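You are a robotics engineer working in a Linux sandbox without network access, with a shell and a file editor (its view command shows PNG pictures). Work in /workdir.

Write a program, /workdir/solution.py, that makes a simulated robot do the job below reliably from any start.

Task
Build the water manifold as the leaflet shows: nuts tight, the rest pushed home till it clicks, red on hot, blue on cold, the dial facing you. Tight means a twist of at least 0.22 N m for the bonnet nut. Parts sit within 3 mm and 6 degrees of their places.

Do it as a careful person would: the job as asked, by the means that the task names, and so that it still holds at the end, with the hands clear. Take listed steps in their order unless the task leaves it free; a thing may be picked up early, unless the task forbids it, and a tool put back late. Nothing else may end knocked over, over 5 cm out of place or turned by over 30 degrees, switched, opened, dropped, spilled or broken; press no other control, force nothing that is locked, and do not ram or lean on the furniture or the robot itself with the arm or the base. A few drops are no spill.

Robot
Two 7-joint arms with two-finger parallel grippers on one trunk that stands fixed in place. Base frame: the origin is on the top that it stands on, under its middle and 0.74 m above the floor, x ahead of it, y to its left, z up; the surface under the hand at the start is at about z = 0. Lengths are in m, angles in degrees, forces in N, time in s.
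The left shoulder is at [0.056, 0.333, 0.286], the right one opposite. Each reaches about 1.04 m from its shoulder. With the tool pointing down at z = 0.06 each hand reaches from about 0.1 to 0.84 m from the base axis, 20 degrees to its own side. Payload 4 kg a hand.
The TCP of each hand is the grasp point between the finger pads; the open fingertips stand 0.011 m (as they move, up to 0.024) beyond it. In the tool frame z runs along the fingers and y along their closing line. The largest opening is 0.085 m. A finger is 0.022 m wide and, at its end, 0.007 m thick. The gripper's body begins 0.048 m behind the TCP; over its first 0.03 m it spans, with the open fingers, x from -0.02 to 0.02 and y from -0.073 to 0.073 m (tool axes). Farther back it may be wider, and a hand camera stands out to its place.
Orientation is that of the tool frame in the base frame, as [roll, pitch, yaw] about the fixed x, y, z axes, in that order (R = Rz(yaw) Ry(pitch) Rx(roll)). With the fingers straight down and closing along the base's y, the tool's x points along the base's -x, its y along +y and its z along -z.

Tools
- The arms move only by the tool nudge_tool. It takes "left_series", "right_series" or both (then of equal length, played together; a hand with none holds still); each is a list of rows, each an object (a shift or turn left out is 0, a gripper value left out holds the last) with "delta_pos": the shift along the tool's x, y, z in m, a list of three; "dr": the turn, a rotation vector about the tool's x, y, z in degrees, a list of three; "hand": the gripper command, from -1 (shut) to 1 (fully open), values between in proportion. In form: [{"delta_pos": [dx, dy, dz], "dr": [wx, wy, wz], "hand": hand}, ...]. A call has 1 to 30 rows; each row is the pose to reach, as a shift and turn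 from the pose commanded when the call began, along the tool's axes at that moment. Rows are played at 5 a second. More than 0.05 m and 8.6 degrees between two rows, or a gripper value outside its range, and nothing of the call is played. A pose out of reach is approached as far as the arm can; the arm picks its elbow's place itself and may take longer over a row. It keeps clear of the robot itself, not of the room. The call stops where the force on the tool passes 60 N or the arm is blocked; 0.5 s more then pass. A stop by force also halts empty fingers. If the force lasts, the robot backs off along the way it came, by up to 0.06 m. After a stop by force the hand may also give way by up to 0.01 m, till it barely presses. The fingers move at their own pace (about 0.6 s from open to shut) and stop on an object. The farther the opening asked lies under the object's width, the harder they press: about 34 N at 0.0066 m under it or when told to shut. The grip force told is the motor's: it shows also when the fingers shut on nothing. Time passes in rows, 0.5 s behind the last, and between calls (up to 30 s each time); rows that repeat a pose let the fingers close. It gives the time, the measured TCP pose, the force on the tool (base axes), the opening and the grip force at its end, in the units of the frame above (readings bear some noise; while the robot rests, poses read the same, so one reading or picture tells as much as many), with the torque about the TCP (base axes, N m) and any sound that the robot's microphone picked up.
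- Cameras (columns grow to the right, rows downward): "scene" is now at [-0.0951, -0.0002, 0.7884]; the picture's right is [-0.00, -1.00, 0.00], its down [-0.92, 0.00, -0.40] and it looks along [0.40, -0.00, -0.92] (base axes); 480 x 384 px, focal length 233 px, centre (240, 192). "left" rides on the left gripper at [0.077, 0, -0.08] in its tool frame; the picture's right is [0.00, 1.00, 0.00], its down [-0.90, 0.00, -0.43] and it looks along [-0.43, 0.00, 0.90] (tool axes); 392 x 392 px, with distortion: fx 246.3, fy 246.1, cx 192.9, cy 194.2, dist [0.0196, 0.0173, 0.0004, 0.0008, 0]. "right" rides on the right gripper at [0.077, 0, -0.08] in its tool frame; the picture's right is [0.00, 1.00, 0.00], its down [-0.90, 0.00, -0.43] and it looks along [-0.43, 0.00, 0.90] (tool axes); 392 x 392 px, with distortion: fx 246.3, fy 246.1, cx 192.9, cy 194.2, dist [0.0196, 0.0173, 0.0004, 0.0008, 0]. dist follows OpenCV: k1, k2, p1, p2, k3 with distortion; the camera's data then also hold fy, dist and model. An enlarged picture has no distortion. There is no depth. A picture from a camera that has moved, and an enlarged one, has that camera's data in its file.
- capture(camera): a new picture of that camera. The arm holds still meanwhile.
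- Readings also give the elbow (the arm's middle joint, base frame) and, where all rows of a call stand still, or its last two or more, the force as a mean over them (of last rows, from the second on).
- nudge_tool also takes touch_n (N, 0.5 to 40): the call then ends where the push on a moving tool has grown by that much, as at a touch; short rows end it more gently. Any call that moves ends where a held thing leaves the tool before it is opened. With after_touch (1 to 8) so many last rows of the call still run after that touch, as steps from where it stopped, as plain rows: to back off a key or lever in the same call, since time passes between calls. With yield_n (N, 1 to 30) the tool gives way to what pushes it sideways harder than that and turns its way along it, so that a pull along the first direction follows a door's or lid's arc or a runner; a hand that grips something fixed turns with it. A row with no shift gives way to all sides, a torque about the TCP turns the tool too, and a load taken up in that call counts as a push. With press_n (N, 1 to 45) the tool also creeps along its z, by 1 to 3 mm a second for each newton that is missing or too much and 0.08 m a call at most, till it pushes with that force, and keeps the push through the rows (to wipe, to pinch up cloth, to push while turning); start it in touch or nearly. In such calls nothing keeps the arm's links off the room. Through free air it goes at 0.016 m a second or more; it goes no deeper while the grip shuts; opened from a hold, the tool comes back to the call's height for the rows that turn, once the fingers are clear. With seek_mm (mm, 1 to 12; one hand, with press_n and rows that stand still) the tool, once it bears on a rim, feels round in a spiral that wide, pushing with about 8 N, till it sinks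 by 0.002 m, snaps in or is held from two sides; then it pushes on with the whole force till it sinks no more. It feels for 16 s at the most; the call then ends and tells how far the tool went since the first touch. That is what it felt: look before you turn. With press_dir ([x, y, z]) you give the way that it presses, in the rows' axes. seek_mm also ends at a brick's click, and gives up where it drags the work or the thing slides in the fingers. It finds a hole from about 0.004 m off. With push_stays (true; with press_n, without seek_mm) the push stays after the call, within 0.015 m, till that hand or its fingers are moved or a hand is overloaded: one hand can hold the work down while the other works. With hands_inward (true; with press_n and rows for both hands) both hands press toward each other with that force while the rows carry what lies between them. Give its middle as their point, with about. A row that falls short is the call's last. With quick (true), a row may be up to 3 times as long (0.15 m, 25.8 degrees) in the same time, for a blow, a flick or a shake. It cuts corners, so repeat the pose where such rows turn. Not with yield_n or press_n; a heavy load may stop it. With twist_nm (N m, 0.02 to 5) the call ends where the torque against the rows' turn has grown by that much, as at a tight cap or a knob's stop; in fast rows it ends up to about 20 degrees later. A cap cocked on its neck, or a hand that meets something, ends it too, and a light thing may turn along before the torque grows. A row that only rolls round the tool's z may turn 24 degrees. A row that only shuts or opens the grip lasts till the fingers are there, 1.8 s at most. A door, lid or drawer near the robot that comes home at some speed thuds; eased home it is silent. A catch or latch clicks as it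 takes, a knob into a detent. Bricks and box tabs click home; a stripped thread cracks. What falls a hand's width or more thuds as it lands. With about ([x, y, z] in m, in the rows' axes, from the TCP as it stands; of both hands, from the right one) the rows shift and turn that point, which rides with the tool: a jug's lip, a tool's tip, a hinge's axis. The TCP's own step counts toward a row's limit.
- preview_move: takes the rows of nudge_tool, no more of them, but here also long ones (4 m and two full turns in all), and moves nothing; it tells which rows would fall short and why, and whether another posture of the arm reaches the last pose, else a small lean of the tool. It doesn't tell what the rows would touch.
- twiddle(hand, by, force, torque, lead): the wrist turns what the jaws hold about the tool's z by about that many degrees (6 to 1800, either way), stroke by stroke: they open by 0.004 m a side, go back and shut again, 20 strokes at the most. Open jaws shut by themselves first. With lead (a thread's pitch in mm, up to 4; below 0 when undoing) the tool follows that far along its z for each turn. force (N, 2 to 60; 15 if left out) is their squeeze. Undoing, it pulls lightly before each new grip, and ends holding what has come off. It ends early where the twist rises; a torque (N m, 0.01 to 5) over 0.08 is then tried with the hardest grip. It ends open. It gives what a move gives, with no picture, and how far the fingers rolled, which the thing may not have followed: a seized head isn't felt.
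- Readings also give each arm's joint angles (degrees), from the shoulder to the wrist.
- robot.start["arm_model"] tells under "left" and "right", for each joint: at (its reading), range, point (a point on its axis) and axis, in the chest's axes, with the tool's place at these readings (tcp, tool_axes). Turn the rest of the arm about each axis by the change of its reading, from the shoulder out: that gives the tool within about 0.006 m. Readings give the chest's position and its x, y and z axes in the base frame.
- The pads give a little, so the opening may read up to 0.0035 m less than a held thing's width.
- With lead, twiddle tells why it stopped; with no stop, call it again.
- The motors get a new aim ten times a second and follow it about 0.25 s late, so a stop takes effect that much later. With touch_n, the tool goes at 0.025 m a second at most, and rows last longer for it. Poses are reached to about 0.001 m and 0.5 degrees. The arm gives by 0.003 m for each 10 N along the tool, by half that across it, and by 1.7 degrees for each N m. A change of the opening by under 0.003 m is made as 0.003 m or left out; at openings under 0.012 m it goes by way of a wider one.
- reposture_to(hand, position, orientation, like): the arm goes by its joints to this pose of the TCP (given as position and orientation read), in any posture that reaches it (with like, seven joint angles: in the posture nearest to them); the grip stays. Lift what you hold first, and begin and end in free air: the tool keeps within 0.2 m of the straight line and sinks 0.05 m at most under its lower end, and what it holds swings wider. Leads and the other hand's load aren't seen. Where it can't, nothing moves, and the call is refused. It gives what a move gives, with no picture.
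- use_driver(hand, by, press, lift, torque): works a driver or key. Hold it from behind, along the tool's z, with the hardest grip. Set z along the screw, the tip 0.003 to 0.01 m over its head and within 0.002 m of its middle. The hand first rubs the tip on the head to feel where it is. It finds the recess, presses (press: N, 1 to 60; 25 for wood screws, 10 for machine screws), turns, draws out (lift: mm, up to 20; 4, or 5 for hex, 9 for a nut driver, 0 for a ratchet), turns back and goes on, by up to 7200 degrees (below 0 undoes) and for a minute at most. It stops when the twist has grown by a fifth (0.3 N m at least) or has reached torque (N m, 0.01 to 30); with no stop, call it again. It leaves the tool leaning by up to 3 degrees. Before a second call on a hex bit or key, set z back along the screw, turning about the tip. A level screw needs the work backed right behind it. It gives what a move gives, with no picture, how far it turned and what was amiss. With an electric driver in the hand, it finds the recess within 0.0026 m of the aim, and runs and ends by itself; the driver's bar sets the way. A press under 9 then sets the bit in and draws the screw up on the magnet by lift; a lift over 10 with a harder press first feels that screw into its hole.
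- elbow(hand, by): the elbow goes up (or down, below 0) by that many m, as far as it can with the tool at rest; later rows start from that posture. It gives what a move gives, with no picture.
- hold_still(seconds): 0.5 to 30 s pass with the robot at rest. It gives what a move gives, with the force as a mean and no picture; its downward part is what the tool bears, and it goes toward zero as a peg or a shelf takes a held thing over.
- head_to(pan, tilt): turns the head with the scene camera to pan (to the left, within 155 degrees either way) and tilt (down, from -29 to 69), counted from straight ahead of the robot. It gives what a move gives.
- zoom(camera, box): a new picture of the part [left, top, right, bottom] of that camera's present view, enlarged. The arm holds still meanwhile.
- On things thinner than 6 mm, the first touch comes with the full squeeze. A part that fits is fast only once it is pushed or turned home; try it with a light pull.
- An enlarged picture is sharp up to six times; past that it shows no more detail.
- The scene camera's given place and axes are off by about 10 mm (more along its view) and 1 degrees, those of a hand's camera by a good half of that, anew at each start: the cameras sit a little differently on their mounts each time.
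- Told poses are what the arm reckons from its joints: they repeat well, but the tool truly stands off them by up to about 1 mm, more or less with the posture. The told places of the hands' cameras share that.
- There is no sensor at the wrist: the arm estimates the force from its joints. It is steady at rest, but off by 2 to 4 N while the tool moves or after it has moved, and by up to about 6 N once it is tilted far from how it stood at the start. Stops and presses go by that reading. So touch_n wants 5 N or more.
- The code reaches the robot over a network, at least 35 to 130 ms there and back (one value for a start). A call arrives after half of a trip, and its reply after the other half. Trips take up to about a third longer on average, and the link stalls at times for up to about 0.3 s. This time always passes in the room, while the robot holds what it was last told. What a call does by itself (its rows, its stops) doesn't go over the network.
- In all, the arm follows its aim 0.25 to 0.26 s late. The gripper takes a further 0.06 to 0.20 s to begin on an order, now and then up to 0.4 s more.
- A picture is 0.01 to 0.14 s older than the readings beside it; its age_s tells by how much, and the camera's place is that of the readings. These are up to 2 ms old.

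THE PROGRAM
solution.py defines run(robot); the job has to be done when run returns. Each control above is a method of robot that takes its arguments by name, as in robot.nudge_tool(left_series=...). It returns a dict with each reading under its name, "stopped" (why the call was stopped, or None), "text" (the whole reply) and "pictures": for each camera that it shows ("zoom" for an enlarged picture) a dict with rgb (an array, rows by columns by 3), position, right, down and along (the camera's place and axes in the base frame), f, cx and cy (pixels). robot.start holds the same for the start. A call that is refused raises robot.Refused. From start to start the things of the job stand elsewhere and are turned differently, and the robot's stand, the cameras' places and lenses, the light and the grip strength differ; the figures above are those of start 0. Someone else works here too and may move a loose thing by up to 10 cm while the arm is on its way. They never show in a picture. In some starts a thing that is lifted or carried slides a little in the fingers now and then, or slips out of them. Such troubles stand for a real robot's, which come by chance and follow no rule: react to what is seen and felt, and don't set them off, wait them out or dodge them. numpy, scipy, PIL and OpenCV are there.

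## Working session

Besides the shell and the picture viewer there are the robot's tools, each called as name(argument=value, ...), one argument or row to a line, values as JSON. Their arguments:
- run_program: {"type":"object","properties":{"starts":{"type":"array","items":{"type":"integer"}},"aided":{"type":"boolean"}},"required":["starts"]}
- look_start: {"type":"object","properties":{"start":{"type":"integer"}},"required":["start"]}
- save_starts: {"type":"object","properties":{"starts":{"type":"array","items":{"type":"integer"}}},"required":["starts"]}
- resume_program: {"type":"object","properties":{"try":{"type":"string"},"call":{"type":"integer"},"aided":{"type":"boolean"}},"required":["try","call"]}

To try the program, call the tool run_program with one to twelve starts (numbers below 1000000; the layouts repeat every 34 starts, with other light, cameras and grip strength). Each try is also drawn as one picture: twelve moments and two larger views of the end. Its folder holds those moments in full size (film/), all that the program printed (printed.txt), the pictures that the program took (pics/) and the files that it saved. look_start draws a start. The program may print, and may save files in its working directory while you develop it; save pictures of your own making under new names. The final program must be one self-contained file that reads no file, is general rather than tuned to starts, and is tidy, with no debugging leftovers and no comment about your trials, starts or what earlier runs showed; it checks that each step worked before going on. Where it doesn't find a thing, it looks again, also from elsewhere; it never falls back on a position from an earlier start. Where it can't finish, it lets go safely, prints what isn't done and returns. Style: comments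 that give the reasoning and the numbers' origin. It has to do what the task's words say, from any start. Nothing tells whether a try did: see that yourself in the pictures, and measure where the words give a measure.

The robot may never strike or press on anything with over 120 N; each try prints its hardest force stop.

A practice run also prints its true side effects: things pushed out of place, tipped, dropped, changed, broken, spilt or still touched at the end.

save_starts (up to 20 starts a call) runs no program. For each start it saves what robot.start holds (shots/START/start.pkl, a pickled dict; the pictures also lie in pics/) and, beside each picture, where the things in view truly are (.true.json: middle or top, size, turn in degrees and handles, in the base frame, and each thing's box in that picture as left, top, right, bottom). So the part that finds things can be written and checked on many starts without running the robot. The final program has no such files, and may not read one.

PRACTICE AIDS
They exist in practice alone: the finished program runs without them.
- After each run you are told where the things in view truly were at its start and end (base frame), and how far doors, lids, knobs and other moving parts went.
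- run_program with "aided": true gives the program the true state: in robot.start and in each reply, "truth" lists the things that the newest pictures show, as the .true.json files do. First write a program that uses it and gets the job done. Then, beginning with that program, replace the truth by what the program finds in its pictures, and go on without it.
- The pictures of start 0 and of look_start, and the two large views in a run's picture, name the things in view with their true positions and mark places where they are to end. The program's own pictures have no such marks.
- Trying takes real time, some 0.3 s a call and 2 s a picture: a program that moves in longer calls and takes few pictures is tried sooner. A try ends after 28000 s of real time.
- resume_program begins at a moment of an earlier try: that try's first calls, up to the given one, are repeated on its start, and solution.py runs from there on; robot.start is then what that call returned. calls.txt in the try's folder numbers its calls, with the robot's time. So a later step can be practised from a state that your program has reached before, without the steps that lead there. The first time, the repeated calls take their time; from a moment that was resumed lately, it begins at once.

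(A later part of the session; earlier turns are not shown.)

```bash
cd /workdir && cat src/3b_finder.py
```

```text
# ------------------------------------------------------------------------------------------------
# Finding loose parts: a patch of colour or a ring suggests one, and its model then has to fit.
# ------------------------------------------------------------------------------------------------

# Larger parts come first, so that the gauge's brass neck is not taken for a cartridge.
TELLTALES = ((COPPER, ("hammer arrester", "pressure gauge")), (RED, ("red pipe stub", "red valve wheel")),
             (BLUE, ("blue pipe stub", "blue valve wheel")), (BRASS, ("valve cartridge",)))
# Parts score about 0.8 (19 in 20 of them over 0.62); stains and pieces of other parts under 0.6.
FOUND, PERHAPS, STILL_THERE = 0.62, 0.5, 0.42
STEEP = 0.5  # the sine of the lowest angle from which parts are told apart


def colour_score(view, kind, poses, shown=True):
    """For each pose, how well the picture has the part's materials where they belong (0 to 1)."""
    points, normals, materials = kind.skin
    placed = apply(poses, points)
    facing = (normals @ poses[:, :3, :3].transpose(0, 2, 1) * unit(view.eye - placed)).sum(-1)
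    weight = np.maximum(facing - 0.25, 0) * shown
    value = weight * view.material_at(view.project(placed), materials)
    groups = materials == np.setdiff1d(materials, ANY)[:, None]
    weight, value = weight @ groups.T, value @ groups.T
    worth = np.minimum(weight, 3)  # each material counts alike, unless hardly any of it shows
    return (value / np.maximum(weight, 1e-6) * worth).sum(1) / np.maximum(worth.sum(1), 1e-6)


def colour_spill(view, kind, pose, others):
    """How much of a part's bright colours lies just outside its outline, against what lies inside.
    A wrong guess that covers only a piece of some part has much of it."""
    colours = np.intersect1d(kind.skin[2], (RED, BLUE, COPPER, BRASS))
    if not len(colours):
        return 0.0
    centre, solids = apply(pose, kind.centre), moved(pose, kind.solids)
    across = np.arange(-kind.radius - 0.01, kind.radius + 0.01, 1.5 * MM)
    plane = np.stack(np.meshgrid(across, across), -1).reshape(-1, 2) @ align(Z, centre - view.eye)[:3, :2].T
    behind = view.eye + (centre + plane - view.eye) * 1.5
    blur = MM + 1.5 * view.pixel_size(centre)
    inside = hidden(solids, view.eye, behind, skin=-blur)
    halo = hidden(solids, view.eye, behind, skin=-blur - 7 * MM) & ~inside
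    halo[halo] = ~hidden(others, view.eye, behind[halo], skin=-blur)
    amount = view.material_at(view.project(behind)[:, None], colours).max(1) * view.frames(behind)
    return amount[halo].sum() / max(amount[inside].sum(), 1)


def right_face(view, pose):
    """Whether the face of a wheel that shows is the one that its pose says (0.6 to 1). The cap on its
    top is lighter than the plastic round it, by 0.3 or more; the bore in its underside is darker."""
    facing = unit(view.eye - pose[:3, 3]) @ pose[:3, 2]
    if abs(facing) < 0.4:
        return 1.0
    middle, ring = (cv2.remap(view.colours, np.float32(view.project(circle(pose, radius, 19 * (facing > 0), 12)[0]))[None],
                              None, cv2.INTER_LINEAR)[..., 0].mean() for radius in (2.5, 11))
    return 0.6 + 0.4 * float(step((middle - ring) * np.sign(facing), 0.12, 0.16))


def judge(views, kind, pose, ways, others):
    """Fits a part in the given ways, with other things' solids about. Returns its pose, a score from
    its edges and its colours in the first view, and how much of it shows."""
    view, blockers = views[0], FIXTURES + others
    pose, edges, share_seen = fit_edges(views, kind, pose, ways, blockers)
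    shown = view.shows(apply(pose, kind.skin[0]), blockers + moved(pose, kind.solids))
    colours = colour_score(view, kind, pose[None], shown)[0]
    if kind.family == "nut" and abs(pose[2, 2]) < 0.8:  # tipped up, its chrome mirrors the bench and may be any grey
        colours = 0.8 * view.material_at(view.project(apply(pose, kind.hull)), BARE).mean()
    spill = colour_spill(view, kind, pose, MANIFOLD + LABELS + others)
    face = right_face(view, pose) if kind.family == "wheel" else 1
    return pose, edges * math.sqrt(colours) * face / (1 + spill), share_seen


def in_plain_view(view, kind, pose, border=2, steep=STEEP):
    """Whether a part there is wholly in the picture, and seen from high enough."""
    return view.frames(apply(pose, kind.hull), border).all() and unit(view.eye - pose[:3, 3])[2] > steep


def has_heading(kind, pose):
    """Whether turning a resting part about the upright makes any difference."""
    return not kind.round or abs(pose[2, 2]) < 0.9


def settle(views, guess, doubt, others):
    """The part that fits best within about `doubt` m of a guess, or None if too little of it shows."""
    kind, pose = guess.kind, guess.pose
    if guess.rest == LEANING:
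        turns = pose[:3, :2 if kind.round else 3].T
        ways = freedoms((X, Y), turns, doubt, doubt / MM * 2.5) + freedoms([Z], (), doubt / 2)
    else:
        ways = freedoms((X, Y), [Z] if has_heading(kind, pose) else [], doubt, doubt / MM * 1.5)
    pose, score, share_seen = judge(views, kind, pose, ways, others)
    part = Part(kind, pose, guess.rest, score, views[0])
    # Parts that have fallen over, lean, or lie on the woodwork are rare, and need better proof.
    part.score *= 0.92 ** ((part.rest not in kind.usual) + (part.rest == LEANING) + (part.level > 0.012))
    return part if share_seen > 0.5 else None


def settle_propped(views, part, others):
    """The best fit to two views of a part that the second one took to be resting, but which may be
    propped up on one side. Each guess is tipped, and raised along the second view's line of sight."""
    side, sight, fits = unit(np.cross(part.pose[:3, 2], Z + X * 1e-3)), views[1].eye - part.centre, []
    for axis, lean in [(side, 0), *itertools.product((side, np.cross(Z, side)), (-40, -20, 20, 40))]:
        pose = about(part.centre, turn(axis, lean)) @ part.pose
        rise = part.level - apply(pose, part.kind.hull)[:, 2].min()
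        fits.append(settle(views, Part(part.kind, shift(sight * rise / sight[2]) @ pose), 3 * MM, others))
    return max((fit for fit in fits if fit and not fit.overlaps(FIXTURES + BENCH)), key=lambda fit: fit.score, default=None)


def on_supports(view, pixel, height):
    """The points that a pixel may show, if it is this high over something to rest on, with the
    level of that. Near the edge of the board there are two answers."""
    for level in np.array((NECK_TOP, BLOCK_TOP, BOARD_TOP, CRADLE_TOP, 0)) * MM:
        point = view.at_height(pixel, level + height)
        if level == 0 or support(point) == level:
            yield point, level


def resting_guesses(view, kind, rest, material, pixel):
    """Resting parts that would show that material at a pixel: the one that suits the colours best,
    and for a lying part the best one that points the other way."""
    spots = apply(kind.rests[rest], kind.skin[0][kind.skin[2] == material])
    two_ended = has_heading(kind, kind.rests[rest]) and kind.family != "stub"
    for point, level in on_supports(view, pixel, spots[:, 2].mean()):
        resting = shift(Z * level) @ kind.rests[rest]
        trials = np.array([(*(point[:2] - x * np.array([math.cos(a), math.sin(a)])), math.degrees(a))
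                           for a in np.radians(range(0, 360, 10)) for x in np.linspace(spots[:, 0].min(), spots[:, 0].max(), 15)])

        def score(rows):
            return colour_score(view, kind, level_poses(rows) @ resting)

        scores = score(trials)
        opposed = abs(wrapped(trials[:, 2] - trials[scores.argmax(), 2])) > 90
        for k in {scores.argmax(), (scores + opposed * two_ended).argmax()}:
            best = trials[k] + climb(lambda t, _: score(trials[k] + t), np.array([0.006, 0.006, 8]), rounds=3, samples=40)
            if score(best[None])[0] > 0.45:
                # Colours hardly tell which way a standing gauge faces; its edges will.
                for yaw in range(0, 180 if rest == "upright" and not kind.round else 1, 20):
                    yield Part(kind, level_poses(best[None])[0] @ turn(Z, yaw) @ resting, rest)


def leaning_guesses(view, kind, material, pixel):
    """The same for parts that lean in any way, with their lowest point on a support. The colours
    leave much open, so the best of several unlike guesses are all given."""
    chance = np.random.default_rng(0)
    turns = Rotation.random(4000, random_state=0).as_matrix()
    anchors = chance.choice(kind.skin[0][kind.skin[2] == material][:, 2:], len(turns)) * Z

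    def posed(turns, anchors, pixels, level):
        offsets = (turns @ anchors[..., None])[..., 0]
        heights = level + offsets[:, 2:] - (turns[:, 2] @ kind.hull.T).min(1, keepdims=True)
        poses = np.tile(np.eye(4), (len(turns), 1, 1))
        poses[:, :3, :3], poses[:, :3, 3] = turns, view.at_height(pixels, heights) - offsets
        return poses

    for _, level in on_supports(view, pixel, 0.015):
        poses = posed(turns, anchors, pixel[None], level)
        scores = colour_score(view, kind, poses)
        for _ in range(8):
            k = scores.argmax()
            scores[norm(poses[:, :3, :3] - turns[k])[:, 2 if kind.round else 1:].max(1) < 0.6] = 0

            def varied(trials):
                turned = Rotation.from_rotvec(trials[:, 2:], degrees=True).as_matrix() @ turns[k]
                return posed(turned, anchors[k], pixel + trials[:, :2] / view.pixel_size(poses[k, :3, 3]), level)

            best = varied(climb(lambda t, _: colour_score(view, kind, varied(t)), np.array([0.004, 0.004, 8, 8, 8]),
                                rounds=4, samples=50)[None])
            # Seen end on, a long part would fit any round spot of its colour.
            end_on = kind.radius > 0.025 and abs(unit(view.eye - best[0, :3, 3]) @ best[0, :3, 2]) > 0.85
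            if colour_score(view, kind, best)[0] > 0.55 and not end_on:
                yield Part(kind, best[0])


def ring_spots(view):
    """Pixels that may show the middle of a nut. The picture is redrawn as seen from straight above
    at the height of a nut's top, one pixel a millimetre, and searched for its two rims."""
    corners = view.at_height(np.array([(0, 0), (0, 1), (1, 0), (1, 1)]) * view.size, 0.015) / MM
    low = np.maximum(corners.min(0)[:2], (BENCH_X[0], BENCH_Y[0]))
    high = np.minimum(corners.max(0)[:2], (BENCH_X[1], BENCH_Y[1]))
    if (high - low).min() < 45:
        return []
    plane = np.stack(np.meshgrid(np.arange(low[0], high[0]), np.arange(low[1], high[1]), [15]), -1)[:, :, 0] * MM
    pixels = np.float32(view.project(plane))
    light = cv2.GaussianBlur(cv2.remap(view.colours[..., 0], pixels, None, cv2.INTER_LINEAR,
                                       borderMode=cv2.BORDER_REPLICATE), (0, 0), 0.8)
    down, across = np.gradient(light)
    slope = (across + 1j * down) ** 2  # squared, so that light on dark and dark on light count alike
    slope /= abs(slope) + 0.04 ** 2
    spot = np.add.outer(1j * np.arange(-22, 23), np.arange(-22, 23))
    response = 0
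    for radius in (7.5, 18.3):
        ring = np.exp(-(abs(spot) - radius) ** 2 / 2 + 2j * np.angle(spot))
        ring /= 2 * abs(ring).sum()
        response += cv2.filter2D(slope.real, -1, ring.real) + cv2.filter2D(slope.imag, -1, ring.imag)
    peaks = (response > 0.25) & (response == cv2.dilate(response, np.ones((21, 21))))
    return pixels[peaks][np.argsort(-response[peaks])]


def knurl_spots(view, solids):
    """Pixels that may show a nut which is not flat on the bench: the middles of grey patches, about
    a nut's size, that are full of edges and are no part of the given solids."""
    pixel_size = view.pixel_size(view.at_height(view.size / 2, 0))
    stride = max(1, int(2.5 * MM / pixel_size))
    slope = np.hypot(*np.gradient(view.colours[..., 0]))
    busy = step(slope, 0.06, 0.08) * (1 - view.materials[..., :PALE].max(-1))  # grain gives about 0.02
    busy = cv2.blur(busy, (stride, stride))[::stride, ::stride]
    pixels = np.argwhere(busy > 0.1)
    ground = view.at_height(pixels[:, ::-1] * stride, 0)
    busy[tuple(pixels[hidden(solids, view.eye, ground, skin=-2.5 * MM) | ~on_bench(ground)].T)] = 0
    busy = cv2.GaussianBlur(busy, (0, 0), 9 * MM / pixel_size / stride)
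    peaks = (busy > 0.15) & (busy == cv2.dilate(busy, np.ones((11, 11))))
    return np.argwhere(peaks)[np.argsort(-busy[peaks]), ::-1] * float(stride)


def tipped_nuts(view, pixel, leans):
    """Nuts at a pixel whose axes lean by the given angles, in all directions. Only the few whose
    edges are likeliest are given."""
    nut, guesses = KINDS["bonnet nut"], []
    for lean in leans:
        tipped = turn(Y, lean) @ shift(-nut.centre)
        for point, _ in on_supports(view, pixel, -apply(tipped, nut.hull)[:, 2].min()):
            guesses += [shift(point) @ turn(Z, yaw) @ tipped for yaw in range(0, 360, 20)]
    fits = [fit_edges([view], nut, pose, freedoms((X, Y), [Z], 5 * MM, 6), FIXTURES, passes=(1,)) for pose in guesses]
    for pose, _, _ in sorted(fits, key=lambda fit: -fit[1])[:4]:
        yield Part(nut, pose, "lying" if abs(pose[2, 2]) < 0.01 else LEANING)


def find_parts(view, known, leaflet, missing, thorough):
    """The loose parts in a view that are not among the known ones. Rare rests are tried only for
    the kinds that are missing, and leaning only in a thorough search. For those kinds, doubtful
    fits are given too. A second list has clues: (kind, place) for strong colours that nothing fits."""
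    found, doubtful, clues = [], [], []

    def unexplained(pixels):
        """The pixels that show the bench, and neither the manifold nor a known part on it."""
        ground, tops = view.at_height(pixels, 0), view.at_height(pixels, CARTRIDGE_HEIGHT)
        solids = MANIFOLD + LABELS + [solid for part in known + found for solid in part.solids]
        return pixels[on_bench(ground) & (unit(view.eye - ground)[:, 2] > STEEP)
                      & ~hidden(solids, view.eye, ground, skin=-2.5 * MM) & ~hidden(leaflet, view.eye, tops)]

    def plausible(part):
        # The border shows that it isn't the end of something larger.
        supported = part.rest == LEANING or abs(support(part.centre) - part.level) < MM
        return (supported and part.score > (PERHAPS if part.kind in missing else FOUND)
                and in_plain_view(view, part.kind, part.pose, 0.008 / part.pixel) and not part.overlaps(FIXTURES + leaflet)
                and not any(other.score > part.score and other.clashes(part) for other in known + found))

    def accept(*rounds):
        """Takes the best of the guesses. Later rounds are spared once one fits beyond doubt."""
        others, parts = leaflet + [solid for part in known + found for solid in part.solids], []
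        for guesses in rounds:
            fits = [settle([view], g, 3 * MM, others) for g in guesses if in_plain_view(view, g.kind, g.pose)]
            parts += [part for part in fits if part and plausible(part)]
            if any(part.score > 0.75 for part in parts):
                break
        for part in sorted(parts, key=lambda part: -part.score)[:1]:
            (found if part.score > FOUND else doubtful).append(part)

    def rest_rounds(kinds):
        return ([(kind, rest) for kind in kinds for rest in kind.usual],
                [(kind, rest) for kind in kinds if kind in missing for rest in kind.rests if rest not in kind.usual])

    pixel_size = view.pixel_size(view.at_height(view.size / 2, 0))
    stride = max(1, int(2 * MM / pixel_size))
    for material, names in TELLTALES:
        kinds = [KINDS[name] for name in names]
        soft = cv2.GaussianBlur(view.materials[..., material], (0, 0), max(0.6, 2 * MM / pixel_size))[::stride, ::stride]
        pixels = np.argwhere(soft > 0.3)[np.argsort(-soft[soft > 0.3], kind="stable"), ::-1] * float(stride)
        for attempt in range(20):
            pixels = unexplained(pixels)
            if not len(pixels):
                break
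            accept(*((guess for kind, rest in rests for guess in resting_guesses(view, kind, rest, material, pixels[0]))
                     for rests in rest_rounds(kinds)),
                   (guess for kind in kinds if thorough and attempt < 4 and kind in missing
                    for guess in leaning_guesses(view, kind, material, pixels[0])))
            place = view.at_height(pixels[:1], 0.012)
            if soft[tuple(np.rint(pixels[0, ::-1] / stride).astype(int))] > 0.8 and not hidden(leaflet, view.eye, place, -5 * MM):
                clues += [(kind, place[0]) for kind in kinds if len(unexplained(pixels[:1]))]
            pixels = pixels[norm(pixels - pixels[0]) > 15 * MM / pixel_size]
    nut = KINDS["bonnet nut"]
    for pixel in ring_spots(view)[:16]:
        if len(unexplained(pixel[None])):
            flat = [Part(nut, shift((*point[:2], level)) @ nut.rests[rest], rest)
                    for point, level in on_supports(view, pixel, 0.015) for rest in ("upright", "inverted")]
            accept(flat[::2], flat[1::2] * (nut in missing),
                   [Part(nut, shift(Z * 0.004) @ guess.pose) for guess in flat if thorough and nut in missing])
    if nut in missing and not any(part.kind is nut for part in found):
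        solids = MANIFOLD + LABELS + leaflet + view.blockers + [solid for part in known + found for solid in part.solids]
        for pixel in unexplained(knurl_spots(view, solids))[:3]:
            accept(tipped_nuts(view, pixel, [90]), tipped_nuts(view, pixel, [30, 60, 120, 150] * thorough))
    return found + [part for part in doubtful if not any(part.overlaps(sure.solids) for sure in found)], clues
```

```bash
cd /workdir && cat src/4_robot.py
```

```text
# ------------------------------------------------------------------------------------------------
# The robot: its shape, its postures and its moves.
# ------------------------------------------------------------------------------------------------

UPPER_ARM, FOREARM, HAND = 0.4208, 0.3143, 0.3095  # shoulder to elbow to wrist to TCP (arm_model)
WIDEST = 0.085
DOWN = np.diag([-1.0, 1.0, -1.0, 1.0])             # fingers down, camera on the robot's side
SWIVELS = np.arange(-60, 61, 15)                   # elbow places tried, from straight up


def fingertip(gap):
    """How far the fingertips stand beyond the TCP. They swing on 57.5 mm links."""
    return math.sqrt(0.0575 ** 2 - (gap / 2 - 0.0055) ** 2) - 0.033


def fingertip_corners(gap):
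    return np.array([(x, y, fingertip(gap)) for x in (-0.011, 0.011) for y in (-gap / 2 - 0.012, gap / 2 + 0.012)])


def finger_solids(gap):
    """The gripper in the tool frame, as measured in pictures taken by the other hand."""
    def link(a, b, half_width, half_thickness):
        a, b = np.array([0, *a]), np.array([0, *b])
        middle = shift((a + b) / 2 * MM) @ turn(X, math.degrees(math.atan2(a[1] - b[1], b[2] - a[2])))
        return box(*np.outer((half_width, half_thickness, norm(b - a) / 2 + 4), (-1, 1)), middle)

    g, tip = gap / 2 / MM, fingertip(gap) / MM
    solids = [box((-20, 20), (-64 - g / 4, 64 + g / 4), (-82, -64))]
    for s in (1, -1):
        solids += [box((-11, 11), (s * g, s * (g + 7)), (tip - 6, tip)),
                   box((-11, 11), (s * g, s * (g + 13)), (tip - 40, tip - 6)),
                   box((-15, 15), (s * g, s * (g + 31)), (tip - 56, tip - 40)),
                   link((s * (g + 25.5), tip - 51), (s * (57 + g / 4), -66), 15, 7),
                   link((s * (g + 7.5), tip - 44.5), (s * 13, -77), 19.5, 6)]
    return solids


WRIST_SOLIDS = [box((-38, 38), (-70, 70), (-102, -80)), box((-55, -30), (-25, 25), (-121, -85)),
                box((40, 98), (-21, 21), (-117, -83)), box((20, 80), (-48, 48), (-168, -138)),
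                rod((0, 0, -102), (0, 0, -345), 47)]


@functools.lru_cache(None)
def hand_cloud(gap_mm):
    """Points all over the hand, and the room that each is to keep: the farther from the fingertips,
    the less sure its place, and the wider apart the points."""
    gap, points = gap_mm * MM, []
    for pose, half, is_round in finger_solids(gap) + WRIST_SOLIDS:
        spacing = 0.007 + 0.11 * (fingertip(gap) - pose[2, 3])
        if is_round:
            points += [circle(pose, half[0] / MM, z / MM, 10)[0] for z in np.linspace(-half[2], half[2], 7)]
        else:
            grid = np.array(list(itertools.product(*(np.linspace(-h, h, 2 + int(2 * h / spacing)) for h in half))))
            points.append(apply(pose, grid[np.isclose(abs(grid), half).any(1)]))
    points = np.vstack(points)
    return points, np.minimum(0.07 * (fingertip(gap) - points[:, 2]), 0.012)


def spin(axis, degrees):
    """Rotation matrices about the y (1) or z (2) axis, for an array of angles."""
    i, j = (axis + 1) % 3, (axis + 2) % 3
    matrices = np.zeros((*np.shape(degrees), 3, 3))
    matrices[..., axis, axis] = 1
    matrices[..., i, i] = matrices[..., j, j] = np.cos(np.radians(degrees))
    matrices[..., j, i] = np.sin(np.radians(degrees))
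    matrices[..., i, j] = -matrices[..., j, i]
    return matrices


def ball_joint(angles):
    return spin(2, angles[..., 0]) @ spin(1, angles[..., 1]) @ spin(2, angles[..., 2])


def ball_angles(m):
    """The z, y, z angles of rotation matrices, with the middle one positive."""
    return np.degrees(np.stack([np.arctan2(m[..., 1, 2], m[..., 0, 2]), np.arccos(np.clip(m[..., 2, 2], -1, 1)),
                                np.arctan2(m[..., 2, 1], -m[..., 2, 0])], -1))


def wrapped(degrees):
    return (degrees + 180) % 360 - 180


def camera_pose(picture):
    axes = Rotation.from_matrix(np.stack([picture["right"], picture["down"], picture["along"]], 1))
    return frame(axes.as_matrix(), picture["position"])


class Link:
    """The robot's controls, with its latest readings and whether a click has been heard."""

    def __init__(self, robot):
        self.robot, self.readings, self.clicked = robot, dict(robot.start), False

    def call(self, control, **arguments):
        try:
            reply = getattr(self.robot, control)(**arguments)
        except self.robot.Refused as refusal:
            raise Refusal(f"{control} was refused: {refusal}") from refusal
        self.readings.update(reply)
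        self.clicked |= bool(re.search(r"^heard.*(snap|click)", reply["text"], re.MULTILINE))
        return reply


class Camera:
    """A camera with the correction of its told pose, and the bench's pose in the base frame."""

    def __init__(self, link, name):
        self.link, self.name = link, name
        self.bench, self.correction = np.eye(4), np.eye(4)
        self.lens = link.readings["pictures"][name]
        self.cast = colour_cast(self.lens["rgb"])

    def snapshot(self, pixel, factor, blockers):
        """A picture enlarged by a factor round a pixel."""
        size = np.array(self.lens["rgb"].shape[1::-1])
        half = size / 2 / factor
        middle = np.clip(pixel, half, size - half)
        reply = self.link.call("zoom", camera=self.name, box=[*map(float, middle - half), *map(float, middle + half)])
        picture = reply["pictures"]["zoom"]
        view = View(picture, inverse(self.bench) @ camera_pose(picture) @ self.correction, self.cast, blockers)
        view.told = camera_pose(picture)
        return view

    def aim(self, camera, point, width, blockers):
        """A picture that is `width` m wide at a point, taken from the camera's present pose."""
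        local = apply(inverse(camera), point)
        pixel = np.array([self.lens["cx"], self.lens["cy"]]) + self.lens["f"] * local[:2] / max(local[2], 0.01)
        factor = self.lens["rgb"].shape[1] / self.lens["f"] * local[2] / width
        return self.snapshot(pixel, np.clip(factor, 1, 6), blockers)


class Arm(Camera):
    """One arm with its hand and hand camera. Each arm has a bench pose of its own, which takes up
    the error of its own reckoning."""

    def __init__(self, link, side):
        super().__init__(link, side)
        model = link.readings["arm_model"][side]
        self.low, self.high = np.array(model["range"]).T
        self.shoulder = np.array(link.readings["chest position"]) + model["point"][0] * np.array([1, 1, 0])
        # The way each joint counts, against a chain of turns about z, y, z, y, z, y, z.
        self.signs = np.array([-1, 1, 1, 1, 1, 1, 1] if side == "left" else [1, 1, -1, 1, -1, 1, -1])
        self.told_mount = inverse(self.pose) @ camera_pose(self.lens)
        self.trail = []  # its last waypoints, as (pose, joints)

    def reading(self, name):
        return np.array(self.link.readings[f"{self.name}_{name}"])

    @property
    def pose(self):
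        turned = Rotation.from_euler("xyz", self.reading("orientation"), degrees=True).as_matrix()
        return inverse(self.bench) @ frame(turned, self.reading("position"))

    @property
    def joints(self):
        return self.reading("joint angles")

    @property
    def gap(self):
        return float(np.clip(self.reading("finger_gap"), 0, WIDEST))

    @property
    def force(self):
        return self.reading("force") @ self.bench[:3, :3]

    @property
    def mount(self):
        return self.told_mount @ self.correction

    def forward(self, joints):
        """Elbows, wrists and tool poses of postures. Side offsets of 6 mm in the links are left out."""
        angles, base = joints * self.signs, inverse(self.bench)
        upper = base[:3, :3] @ ball_joint(angles[..., :3])
        fore = upper @ spin(1, angles[..., 3])
        elbows = apply(base, self.shoulder) + UPPER_ARM * upper[..., 2]
        wrists = elbows + FOREARM * fore[..., 2]
        tools = np.zeros((*joints.shape[:-1], 4, 4))
        tools[..., :3, :3] = fore @ ball_joint(angles[..., 4:]) * (-1, -1, 1)
        tools[..., :3, 3], tools[..., 3, 3] = wrists + HAND * tools[..., :3, 2], 1
        return elbows, wrists, tools

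    def postures(self, tools):
        """For each tool pose and each swivel of the elbow: the joints, and how many degrees the
        nearest of them is from its limit (below 0: out of reach)."""
        tools = (self.bench @ tools)[:, None]
        span = tools[..., :3, 3] - HAND * tools[..., :3, 2] - self.shoulder
        length, way = norm(span)[..., None], unit(span)
        along = (length ** 2 + UPPER_ARM ** 2 - FOREARM ** 2) / (2 * length)
        up = unit(Z - way * way[..., 2:])
        swivel = np.radians(SWIVELS)[:, None]
        aside = np.cos(swivel) * up + np.sin(swivel) * np.cross(way, up)
        elbow = along * way + np.sqrt(np.maximum(UPPER_ARM ** 2 - along ** 2, 1e-6)) * aside
        upper, fore = unit(elbow), unit(span - elbow)
        cosine = (upper * fore).sum(-1)
        bend, inward = np.degrees(np.arccos(np.clip(cosine, -1, 1))), unit(fore - cosine[..., None] * upper)
        axes = np.stack([inward, np.cross(upper, inward), upper], -1)
        first = ball_angles(axes)
        # An upper arm that leans back is a negative second joint, not half a turn of its neighbours.
        first = np.where(abs(first[..., 2:]) > 90, wrapped(first * (1, -1, 1) + (180, 0, 180)), first)
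        last = ball_angles(np.swapaxes(axes @ spin(1, bend), -1, -2) @ tools[..., :3, :3] * (-1, -1, 1))
        joints = np.concatenate([first, bend[..., None], last], -1) * self.signs
        # A nearly straight elbow is as bad as a limit: it leaves no reach for the last corrections.
        margins = np.minimum(np.minimum(joints - self.low, self.high - joints).min(-1), 0.5 * (bend - 18))
        return joints, np.where(abs(along[..., 0]) < UPPER_ARM, margins, -90)

    def link_cloud(self, joints):
        """Points along the upper arm and forearm, with the arm's radius at each."""
        elbows, wrists, _ = self.forward(joints)
        shoulder = apply(inverse(self.bench), self.shoulder)
        points = ([shoulder + (elbows - shoulder) * s for s in (0.4, 0.55, 0.7, 0.85, 1)]
                  + [elbows + (wrists - elbows) * s for s in (0.2, 0.4, 0.6, 0.8, 1)])
        return np.stack(points, -2), np.array([55, 55, 60, 68, 72, 62, 52, 50, 52, 58]) * MM

    def base_solids(self):
        foot = inverse(self.bench) @ shift(self.shoulder * (1, 1, 0))
        return moved(foot, [rod((0, 0, -5), (0, 0, 240), 49), rod((0, 0, 225), (0, 0, 340), 70),
                            box((-60, 0), (-25, 25), (-5, 100))])

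    def moving_solids(self):
        elbow, wrist = apply(inverse(self.bench), self.reading("elbow")), apply(self.pose, -Z * HAND)
        shoulder = apply(inverse(self.bench), self.shoulder)
        return ([rod(shoulder / MM, (elbow + unit(elbow - shoulder) * 0.05) / MM, 68), rod(elbow / MM, wrist / MM, 58)]
                + moved(self.pose, finger_solids(self.gap) + WRIST_SOLIDS))

    def picture(self, point, width, blockers=()):
        return self.aim(self.pose @ self.mount, point, width,
                        [*blockers, *moved(self.pose, finger_solids(self.gap))])

    def play(self, poses, gap=None, **options):
        """Plays tool poses as rows. Rows count from the commanded pose, which in free air is the
        measured one. Returns whether all were played."""
        start = self.pose
        rows = [{"delta_pos": (inverse(start) @ pose)[:3, 3].tolist(), "dr": rotation_between(start, pose).tolist()}
                for pose in poses]
        if gap is not None:
            rows = [{**row, "hand": float(np.clip(2 * gap / WIDEST - 1, -1, 1))} for row in rows]
        return not self.link.call("nudge_tool", **{f"{self.name}_series": rows}, **options)["stopped"]

    def slide(self, goal, stride=0.02, **options):
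        """A straight move in rows of a given length, with two more rows in which to settle."""
        start = self.pose
        count = math.ceil(max(norm(goal[:3, 3] - start[:3, 3]) / stride, norm(rotation_between(start, goal)) / 7, 1))
        if count > 28:
            return self.slide(between(start, goal, 0.5), stride, **options) and self.slide(goal, stride, **options)
        return self.play([between(start, goal, min(1, k / count)) for k in range(1, count + 3)], **options)

    def set_gap(self, gap):
        self.play([self.pose] * 2, gap)

    def misses(self, goal):
        """How far the tool is from a pose; a degree counts as a millimetre."""
        return norm(goal[:3, 3] - self.pose[:3, 3]) + norm(rotation_between(self.pose, goal)) * MM

    def swing(self, goal, joints):
        """A move by the joints, which unlike rows leaves no doubt where the elbow ends."""
        target = self.bench @ goal
        reply = self.link.call("reposture_to", hand=self.name, position=target[:3, 3].tolist(), like=joints.tolist(),
                               orientation=Rotation.from_matrix(target[:3, :3]).as_euler("xyz", degrees=True).tolist())
        if reply["stopped"]:
            raise Setback(f"the {self.name} arm was stopped: {reply['stopped']}")
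```

```bash
cd /workdir && cat src/5_room.py
```

```text
# ------------------------------------------------------------------------------------------------
# The room: what is known to be where, and how an arm gets about in it.
# ------------------------------------------------------------------------------------------------

PARKED = np.array([0, -12, 0, 35, 0, 35, 0])  # nearly upright: out of the head camera's view
JOINT_LEVERS = (1, 1, 0.6, 1, 0.6, 0.6, 0.25)  # how far a degree of each joint moves the hand
NO_LOAD = np.zeros((0, 3))
TRAVEL_ROOM = 0.015
TRAVEL_HEIGHT = CARTRIDGE_HEIGHT + 0.008      # passes over a part that was moved unseen


class Room:
    def __init__(self, robot):
        self.link = Link(robot)
        self.head = Camera(self.link, "scene")
        self.arms = [Arm(self.link, side) for side in ("left", "right")]
        self.loose, self.fitted, self.leaflet = [], [], []
        self.chance = np.random.default_rng(0)
        self.pan, self.tilt = self.link.readings["head pan, tilt"]
        self.failures = []  # (arm, tool pose) of places that it did not get to, or that led nowhere

    def other(self, arm):
        return self.arms[arm is self.arms[0]]

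    def mast(self):
        """The head's mast: a foot, a bar that pans with the head, and a pole that leans back."""
        panned = inverse(self.arms[0].bench) @ turn(Z, self.pan)
        return moved(panned, [rod((0, 0, -5), (0, 0, 90), 52), box((-60, 95), (-28, 28), (70, 120)),
                              rod((25, 0, 110), (-38, 0, 450), 30), rod((-38, 0, 450), (-100, 0, 790), 30),
                              rod((-100, 0, 740), (-100, 0, 860), 80)])

    def robot_solids(self, but=None):
        """The robot, but for the moving links of one arm."""
        return self.mast() + [solid for arm in self.arms
                              for solid in arm.base_solids() + ([] if arm is but else arm.moving_solids())]

    def part_solids(self, but=None):
        return [solid for part in self.loose + self.fitted if part is not but for solid in part.solids]

    def obstacles(self, arm, but=None):
        """All that a hand must keep off. An idle arm counts as parked, since it is parked first."""
        idle = self.other(arm)
        return (FIXTURES + self.leaflet + WALLS + self.part_solids(but) + self.mast() + arm.base_solids()
                + idle.base_solids() + self.parked_solids(idle))

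    def parked_solids(self, arm):
        elbow = arm.forward(PARKED)[0]
        return [rod(apply(inverse(arm.bench), arm.shoulder) / MM, elbow / MM + Z * 50, 68)]

    def hand_room(self, tools, gap, solids, load=NO_LOAD):
        """For each tool pose, how much more room than it needs the hand has, with what it holds."""
        points, needed = hand_cloud(round(gap / MM))
        points, needed = np.vstack([points, load]), np.append(needed, np.zeros(len(load)))
        placed = apply(tools, points)
        return (np.where(placed[..., 2] < needed, -1, distance(solids, placed, 0.035)) - needed).min(-1)

    def arm_room(self, arm, joints):
        """For each posture, how far the links are from the room and the hand is from the upper arm."""
        idle = self.other(arm)
        points, radii = arm.link_cloud(joints)
        solids = self.leaflet + WALLS + BENCH + self.mast() + idle.base_solids() + self.parked_solids(idle)
        hand = apply(arm.forward(joints)[2].reshape(-1, 4, 4), np.array([(0, 0, 0), (0.07, 0, -0.1), (0, 0, -0.15)]))
        own = norm(hand.reshape(*joints.shape[:-1], 3, 1, 3) - points[..., None, :5, :]).min((-1, -2)) - 0.125
        return np.minimum((distance(solids, points, 0.13) - radii).min(-1), own)

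    def best_postures(self, arm, *stages):
        """For stacks of tool poses that are passed one after the other by short straight moves:
        the best joints for the first of them, and a cost (infinite where it can't be done)."""
        cost, first = np.tile(abs(SWIVELS) / 120, (len(stages[0]), 1)), None
        for failed in (failed for failed_arm, failed in self.failures if failed_arm is arm):
            cost[(norm(stages[0] - failed)[:, :3].max(1) < 0.4) & (norm((stages[0] - failed)[:, :3, 3]) < 0.04)] += 2
        for tools in stages:
            joints, margins = arm.postures(tools)
            first = joints if first is None else first
            room = self.arm_room(arm, joints)
            cost = cost + (np.maximum(20 - margins, 0) / 10 + np.maximum(0.04 - room, 0) * 50
                           + np.maximum(20 - joints[..., 5], 0) / 10) / len(stages)  # a straight wrist is singular
            cost[(margins < 4) | (room < 0.008) | (abs(joints - first).max(-1) > 75)] = np.inf
        cost += 5 * (first[..., 0] > 105)  # the arm reaches round behind the mast, which is a long way to go
        best = np.arange(len(cost)), cost.argmin(1)
        return first[best], cost[best]

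    def stretch(self, arm, a, b):
        """Tool poses and joints at small steps of a move by the joints between two (pose, joints)."""
        shares = np.linspace(0, 1, 3 + int(abs((b[1] - a[1]) * JOINT_LEVERS).max() / 1.5))[:, None]
        joints = a[1] + shares * (b[1] - a[1])
        tools = arm.forward(joints)[2]
        tools[:, :3, 3] += (1 - shares) * (a[0] - tools[0])[:3, 3] + shares * (b[0] - tools[-1])[:3, 3]
        return tools, joints

    def waypoints(self, arm, start, end):
        """Places that a route may pass, as (pose, joints): its ends, places round and between them,
        and the way the arm came."""
        points = [start, end, *arm.trail]

        def add(poses, like):
            options, margins = arm.postures(np.array(poses))
            change = np.where(margins > 3, abs(options - like).max(-1), np.inf)
            points.extend((pose, joints[c.argmin()]) for pose, joints, c in zip(poses, options, change) if c.min() < 70)

        for pose, joints in (start, end):
            ways = ([Z * rise for rise in (0.03, 0.06, 0.09, 0.13, 0.19, 0.27)] + [-pose[:3, 2] * 0.05, -pose[:3, 2] * 0.1]
                    + list(self.chance.normal((0, 0, 0.05), (0.06, 0.06, 0.03), (10, 3))))
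            add([shift(way) @ pose for way in ways], joints)
            upright = np.where([1, 0, 0, 0, 0, 0, 1], joints, PARKED)  # high enough to swing past the mast
            points += [(arm.forward(via)[2], via) for via in (upright, (upright + joints) / 2)]
        for share in (0.25, 0.5, 0.75):
            joints = start[1] + share * (end[1] - start[1])
            pose = frame(arm.forward(joints)[2][:3, :3], between(start[0], end[0], share)[:3, 3])
            add([shift(Z * rise) @ pose for rise in (0, 0.04, 0.08, 0.15)], joints)
        return points

    def route_price(self, arm, ends, load):
        """A function that tells what passing each of some postures costs: the more the less room and
        height there is. The two ends are given, so near them a route need only be as good as they are."""
        solids, cloud = self.obstacles(arm), np.vstack([hand_cloud(round(arm.gap / MM))[0], load])

        def measure(tools, postures):
            return np.array([np.minimum(self.hand_room(tools, arm.gap, solids, load), self.arm_room(arm, postures)),
                             apply(tools, cloud)[..., 2].min(1)])

        end_poses, end_postures = map(np.array, zip(*ends))
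        end_rooms, end_heights = measure(end_poses, end_postures)

        def price(tools, postures):
            room, height = measure(tools, postures)
            from_ends = norm(tools[:, :3, 3] - end_poses[:, None, :3, 3])

            def lack(have, at_ends, wanted, slope):
                return np.maximum(np.minimum((at_ends[:, None] - 0.002 + slope * from_ends).min(0), wanted) - have, 0)

            cost = 300 * lack(room, end_rooms, TRAVEL_ROOM, 0.1) + 100 * lack(height, end_heights, TRAVEL_HEIGHT, 0.5)
            cost += 2 * len(load[:1]) * ~on_bench(tools[:, :3, 3], 0.06)
            return np.where(lack(room, end_rooms, 0.003, 0.02) > 0, np.inf, cost)

        return price

    def cheapest_chain(self, arm, points, price, loaded, refused):
        """The cheapest way from the first waypoint to the second, or None. Stretches are priced only
        once they are part of the cheapest chain."""
        poses, postures = map(np.array, zip(*points))
        # A load is kept low, so that it falls little if it slips.
        heights, lengths = np.add.outer(poses[:, 2, 3], poses[:, 2, 3]), norm(poses[:, None, :3, 3] - poses[:, :3, 3])
        cost = 0.4 + abs((postures[:, None] - postures) * JOINT_LEVERS).max(-1) / 60 + loaded * 8 * heights * (0.15 + lengths)
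        unfit = np.isinf(price(poses, postures))
        cost[unfit], cost[:, unfit] = np.inf, np.inf
        for a, b in refused:
            cost[np.ix_(abs(postures - a).max(1) < 12, abs(postures - b).max(1) < 12)] = np.inf
        priced = set()
        while len(priced) < 200:
            _, before = dijkstra(cost, indices=0, return_predecessors=True)
            chain = [1]
            while chain[0] > 0:
                chain.insert(0, before[chain[0]])
            if chain[0] < 0:
                break
            fresh = [pair for pair in zip(chain, chain[1:]) if pair not in priced]
            if not fresh:
                return [points[k] for k in chain]
            for a, b in fresh:
                cost[a, b] += price(*self.stretch(arm, points[a], points[b])).max()
                priced.add((a, b))
        return None

    def explore(self, arm, points, price):
        """Waypoints for when the arm has to get round something, such as the mast. A tree of free moves
        is grown from each end, toward places near the given waypoints, until the two trees meet."""
        def grow(chains, target):
            chain = min(chains, key=lambda chain: norm((chain[-1][1] - target[1]) * JOINT_LEVERS))
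            tools, postures = self.stretch(arm, chain[-1], target)
            blocked = np.flatnonzero(price(tools, postures) > 2.9)
            if not len(blocked):
                chains.append(chain + [target])
            elif blocked[0] > 3:
                chains.append(chain + [(tools[blocked[0] - 2], postures[blocked[0] - 2])])
            return not len(blocked)

        trees = [[points[0]]], [[points[1]]]
        for k in range(400):
            target = points[self.chance.integers(len(points))]
            if k % 6 > 1:
                via = np.clip(target[1] + self.chance.normal(0, 15 + k / 10, 7), arm.low + 10, arm.high - 10)
                target = arm.forward(via)[2], via
            grow(trees[k % 2], target)
            if grow(trees[1 - k % 2], trees[k % 2][-1][-1]):
                return trees[0][-1][1:] + trees[1][-1][1:-1]
        return []

    def find_route(self, arm, goal, joints, load, refused):
        ends = [(arm.pose, arm.joints), (goal, joints)]
        points, price = self.waypoints(arm, *ends), self.route_price(arm, ends, load)
        return (self.cheapest_chain(arm, points, price, len(load) > 0, refused)
                or self.cheapest_chain(arm, ends + self.explore(arm, points, price), price, len(load) > 0, refused))

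    def follow(self, arm, route):
        """Returns the joints at the ends of the stretch that the robot refused, if it did."""
        for first, last in zip(route, route[1:]):
            tools, postures = self.stretch(arm, first, last)
            tools[-1] = last[0]
            # In hops of at most 60 degrees, which leave the robot no cause to go another way.
            hops = math.ceil(max(abs(postures[-1] - postures[0])[:6].max() / 60, 1))
            for k in np.linspace(0, len(tools) - 1, hops + 1).astype(int)[1:]:
                try:
                    arm.swing(tools[k], postures[k])
                except Refusal:
                    return arm.joints, last[1]
            arm.trail = [*arm.trail, first][-8:]
        return None

    def travel(self, arm, goal, joints, load=NO_LOAD):
        """Takes the tool to a pose in free air, by a route that is checked against the room."""
        if arm.misses(goal) < 0.002 and abs(arm.joints - joints).max() < 30:
            return
        self.failures.append((arm, goal))  # until it has arrived
        refused = []
        for _ in range(3):
            route = self.find_route(arm, goal, joints, load, refused)
            if route and (stretch := self.follow(arm, route)):
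                refused.append(stretch)
            elif route and arm.misses(goal) < 0.008:
                self.failures.pop()
                return
        raise Setback(f"there is no free route for the {arm.name} arm")

    def park(self, arm):
        if arm.pose[2, 3] < 1.0:
            joints = PARKED + (0, 0, 0, 0, 0, 0, 90 * np.sign(arm.joints[6]))
            self.travel(arm, arm.forward(joints)[2], joints)

    def turn_head(self, pan, tilt):
        if (pan, tilt) != (self.pan, self.tilt):
            for arm in self.arms:
                self.park(arm)
            self.link.call("head_to", pan=float(pan), tilt=float(tilt))
            self.pan, self.tilt = pan, tilt

    def go(self, arm, goal, joints, load=NO_LOAD):
        self.park(self.other(arm))
        self.travel(arm, goal, joints, load)

    def go_to_view(self, arm, goal, joints):
        self.go(arm, goal, joints)
        if arm.gap < 0.045:  # the fingers would be in the middle of the picture
            arm.set_gap(WIDEST)

    def viewpoints(self, arm, point, reach, angles):
        """Tool poses, from (yaw, tilt) pairs, that have a point mid-picture at a given distance,
        with their joints and costs."""
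        behind = shift(-apply(arm.mount, Z * reach))
        tools = np.array([shift(point) @ turn(Z, yaw) @ turn(Y, tilt) @ DOWN @ behind for yaw, tilt in angles])
        joints, cost = self.best_postures(arm, tools)
        cost[self.hand_room(tools, WIDEST, self.obstacles(arm)) < 0.02] = np.inf
        return tools, joints, cost
```

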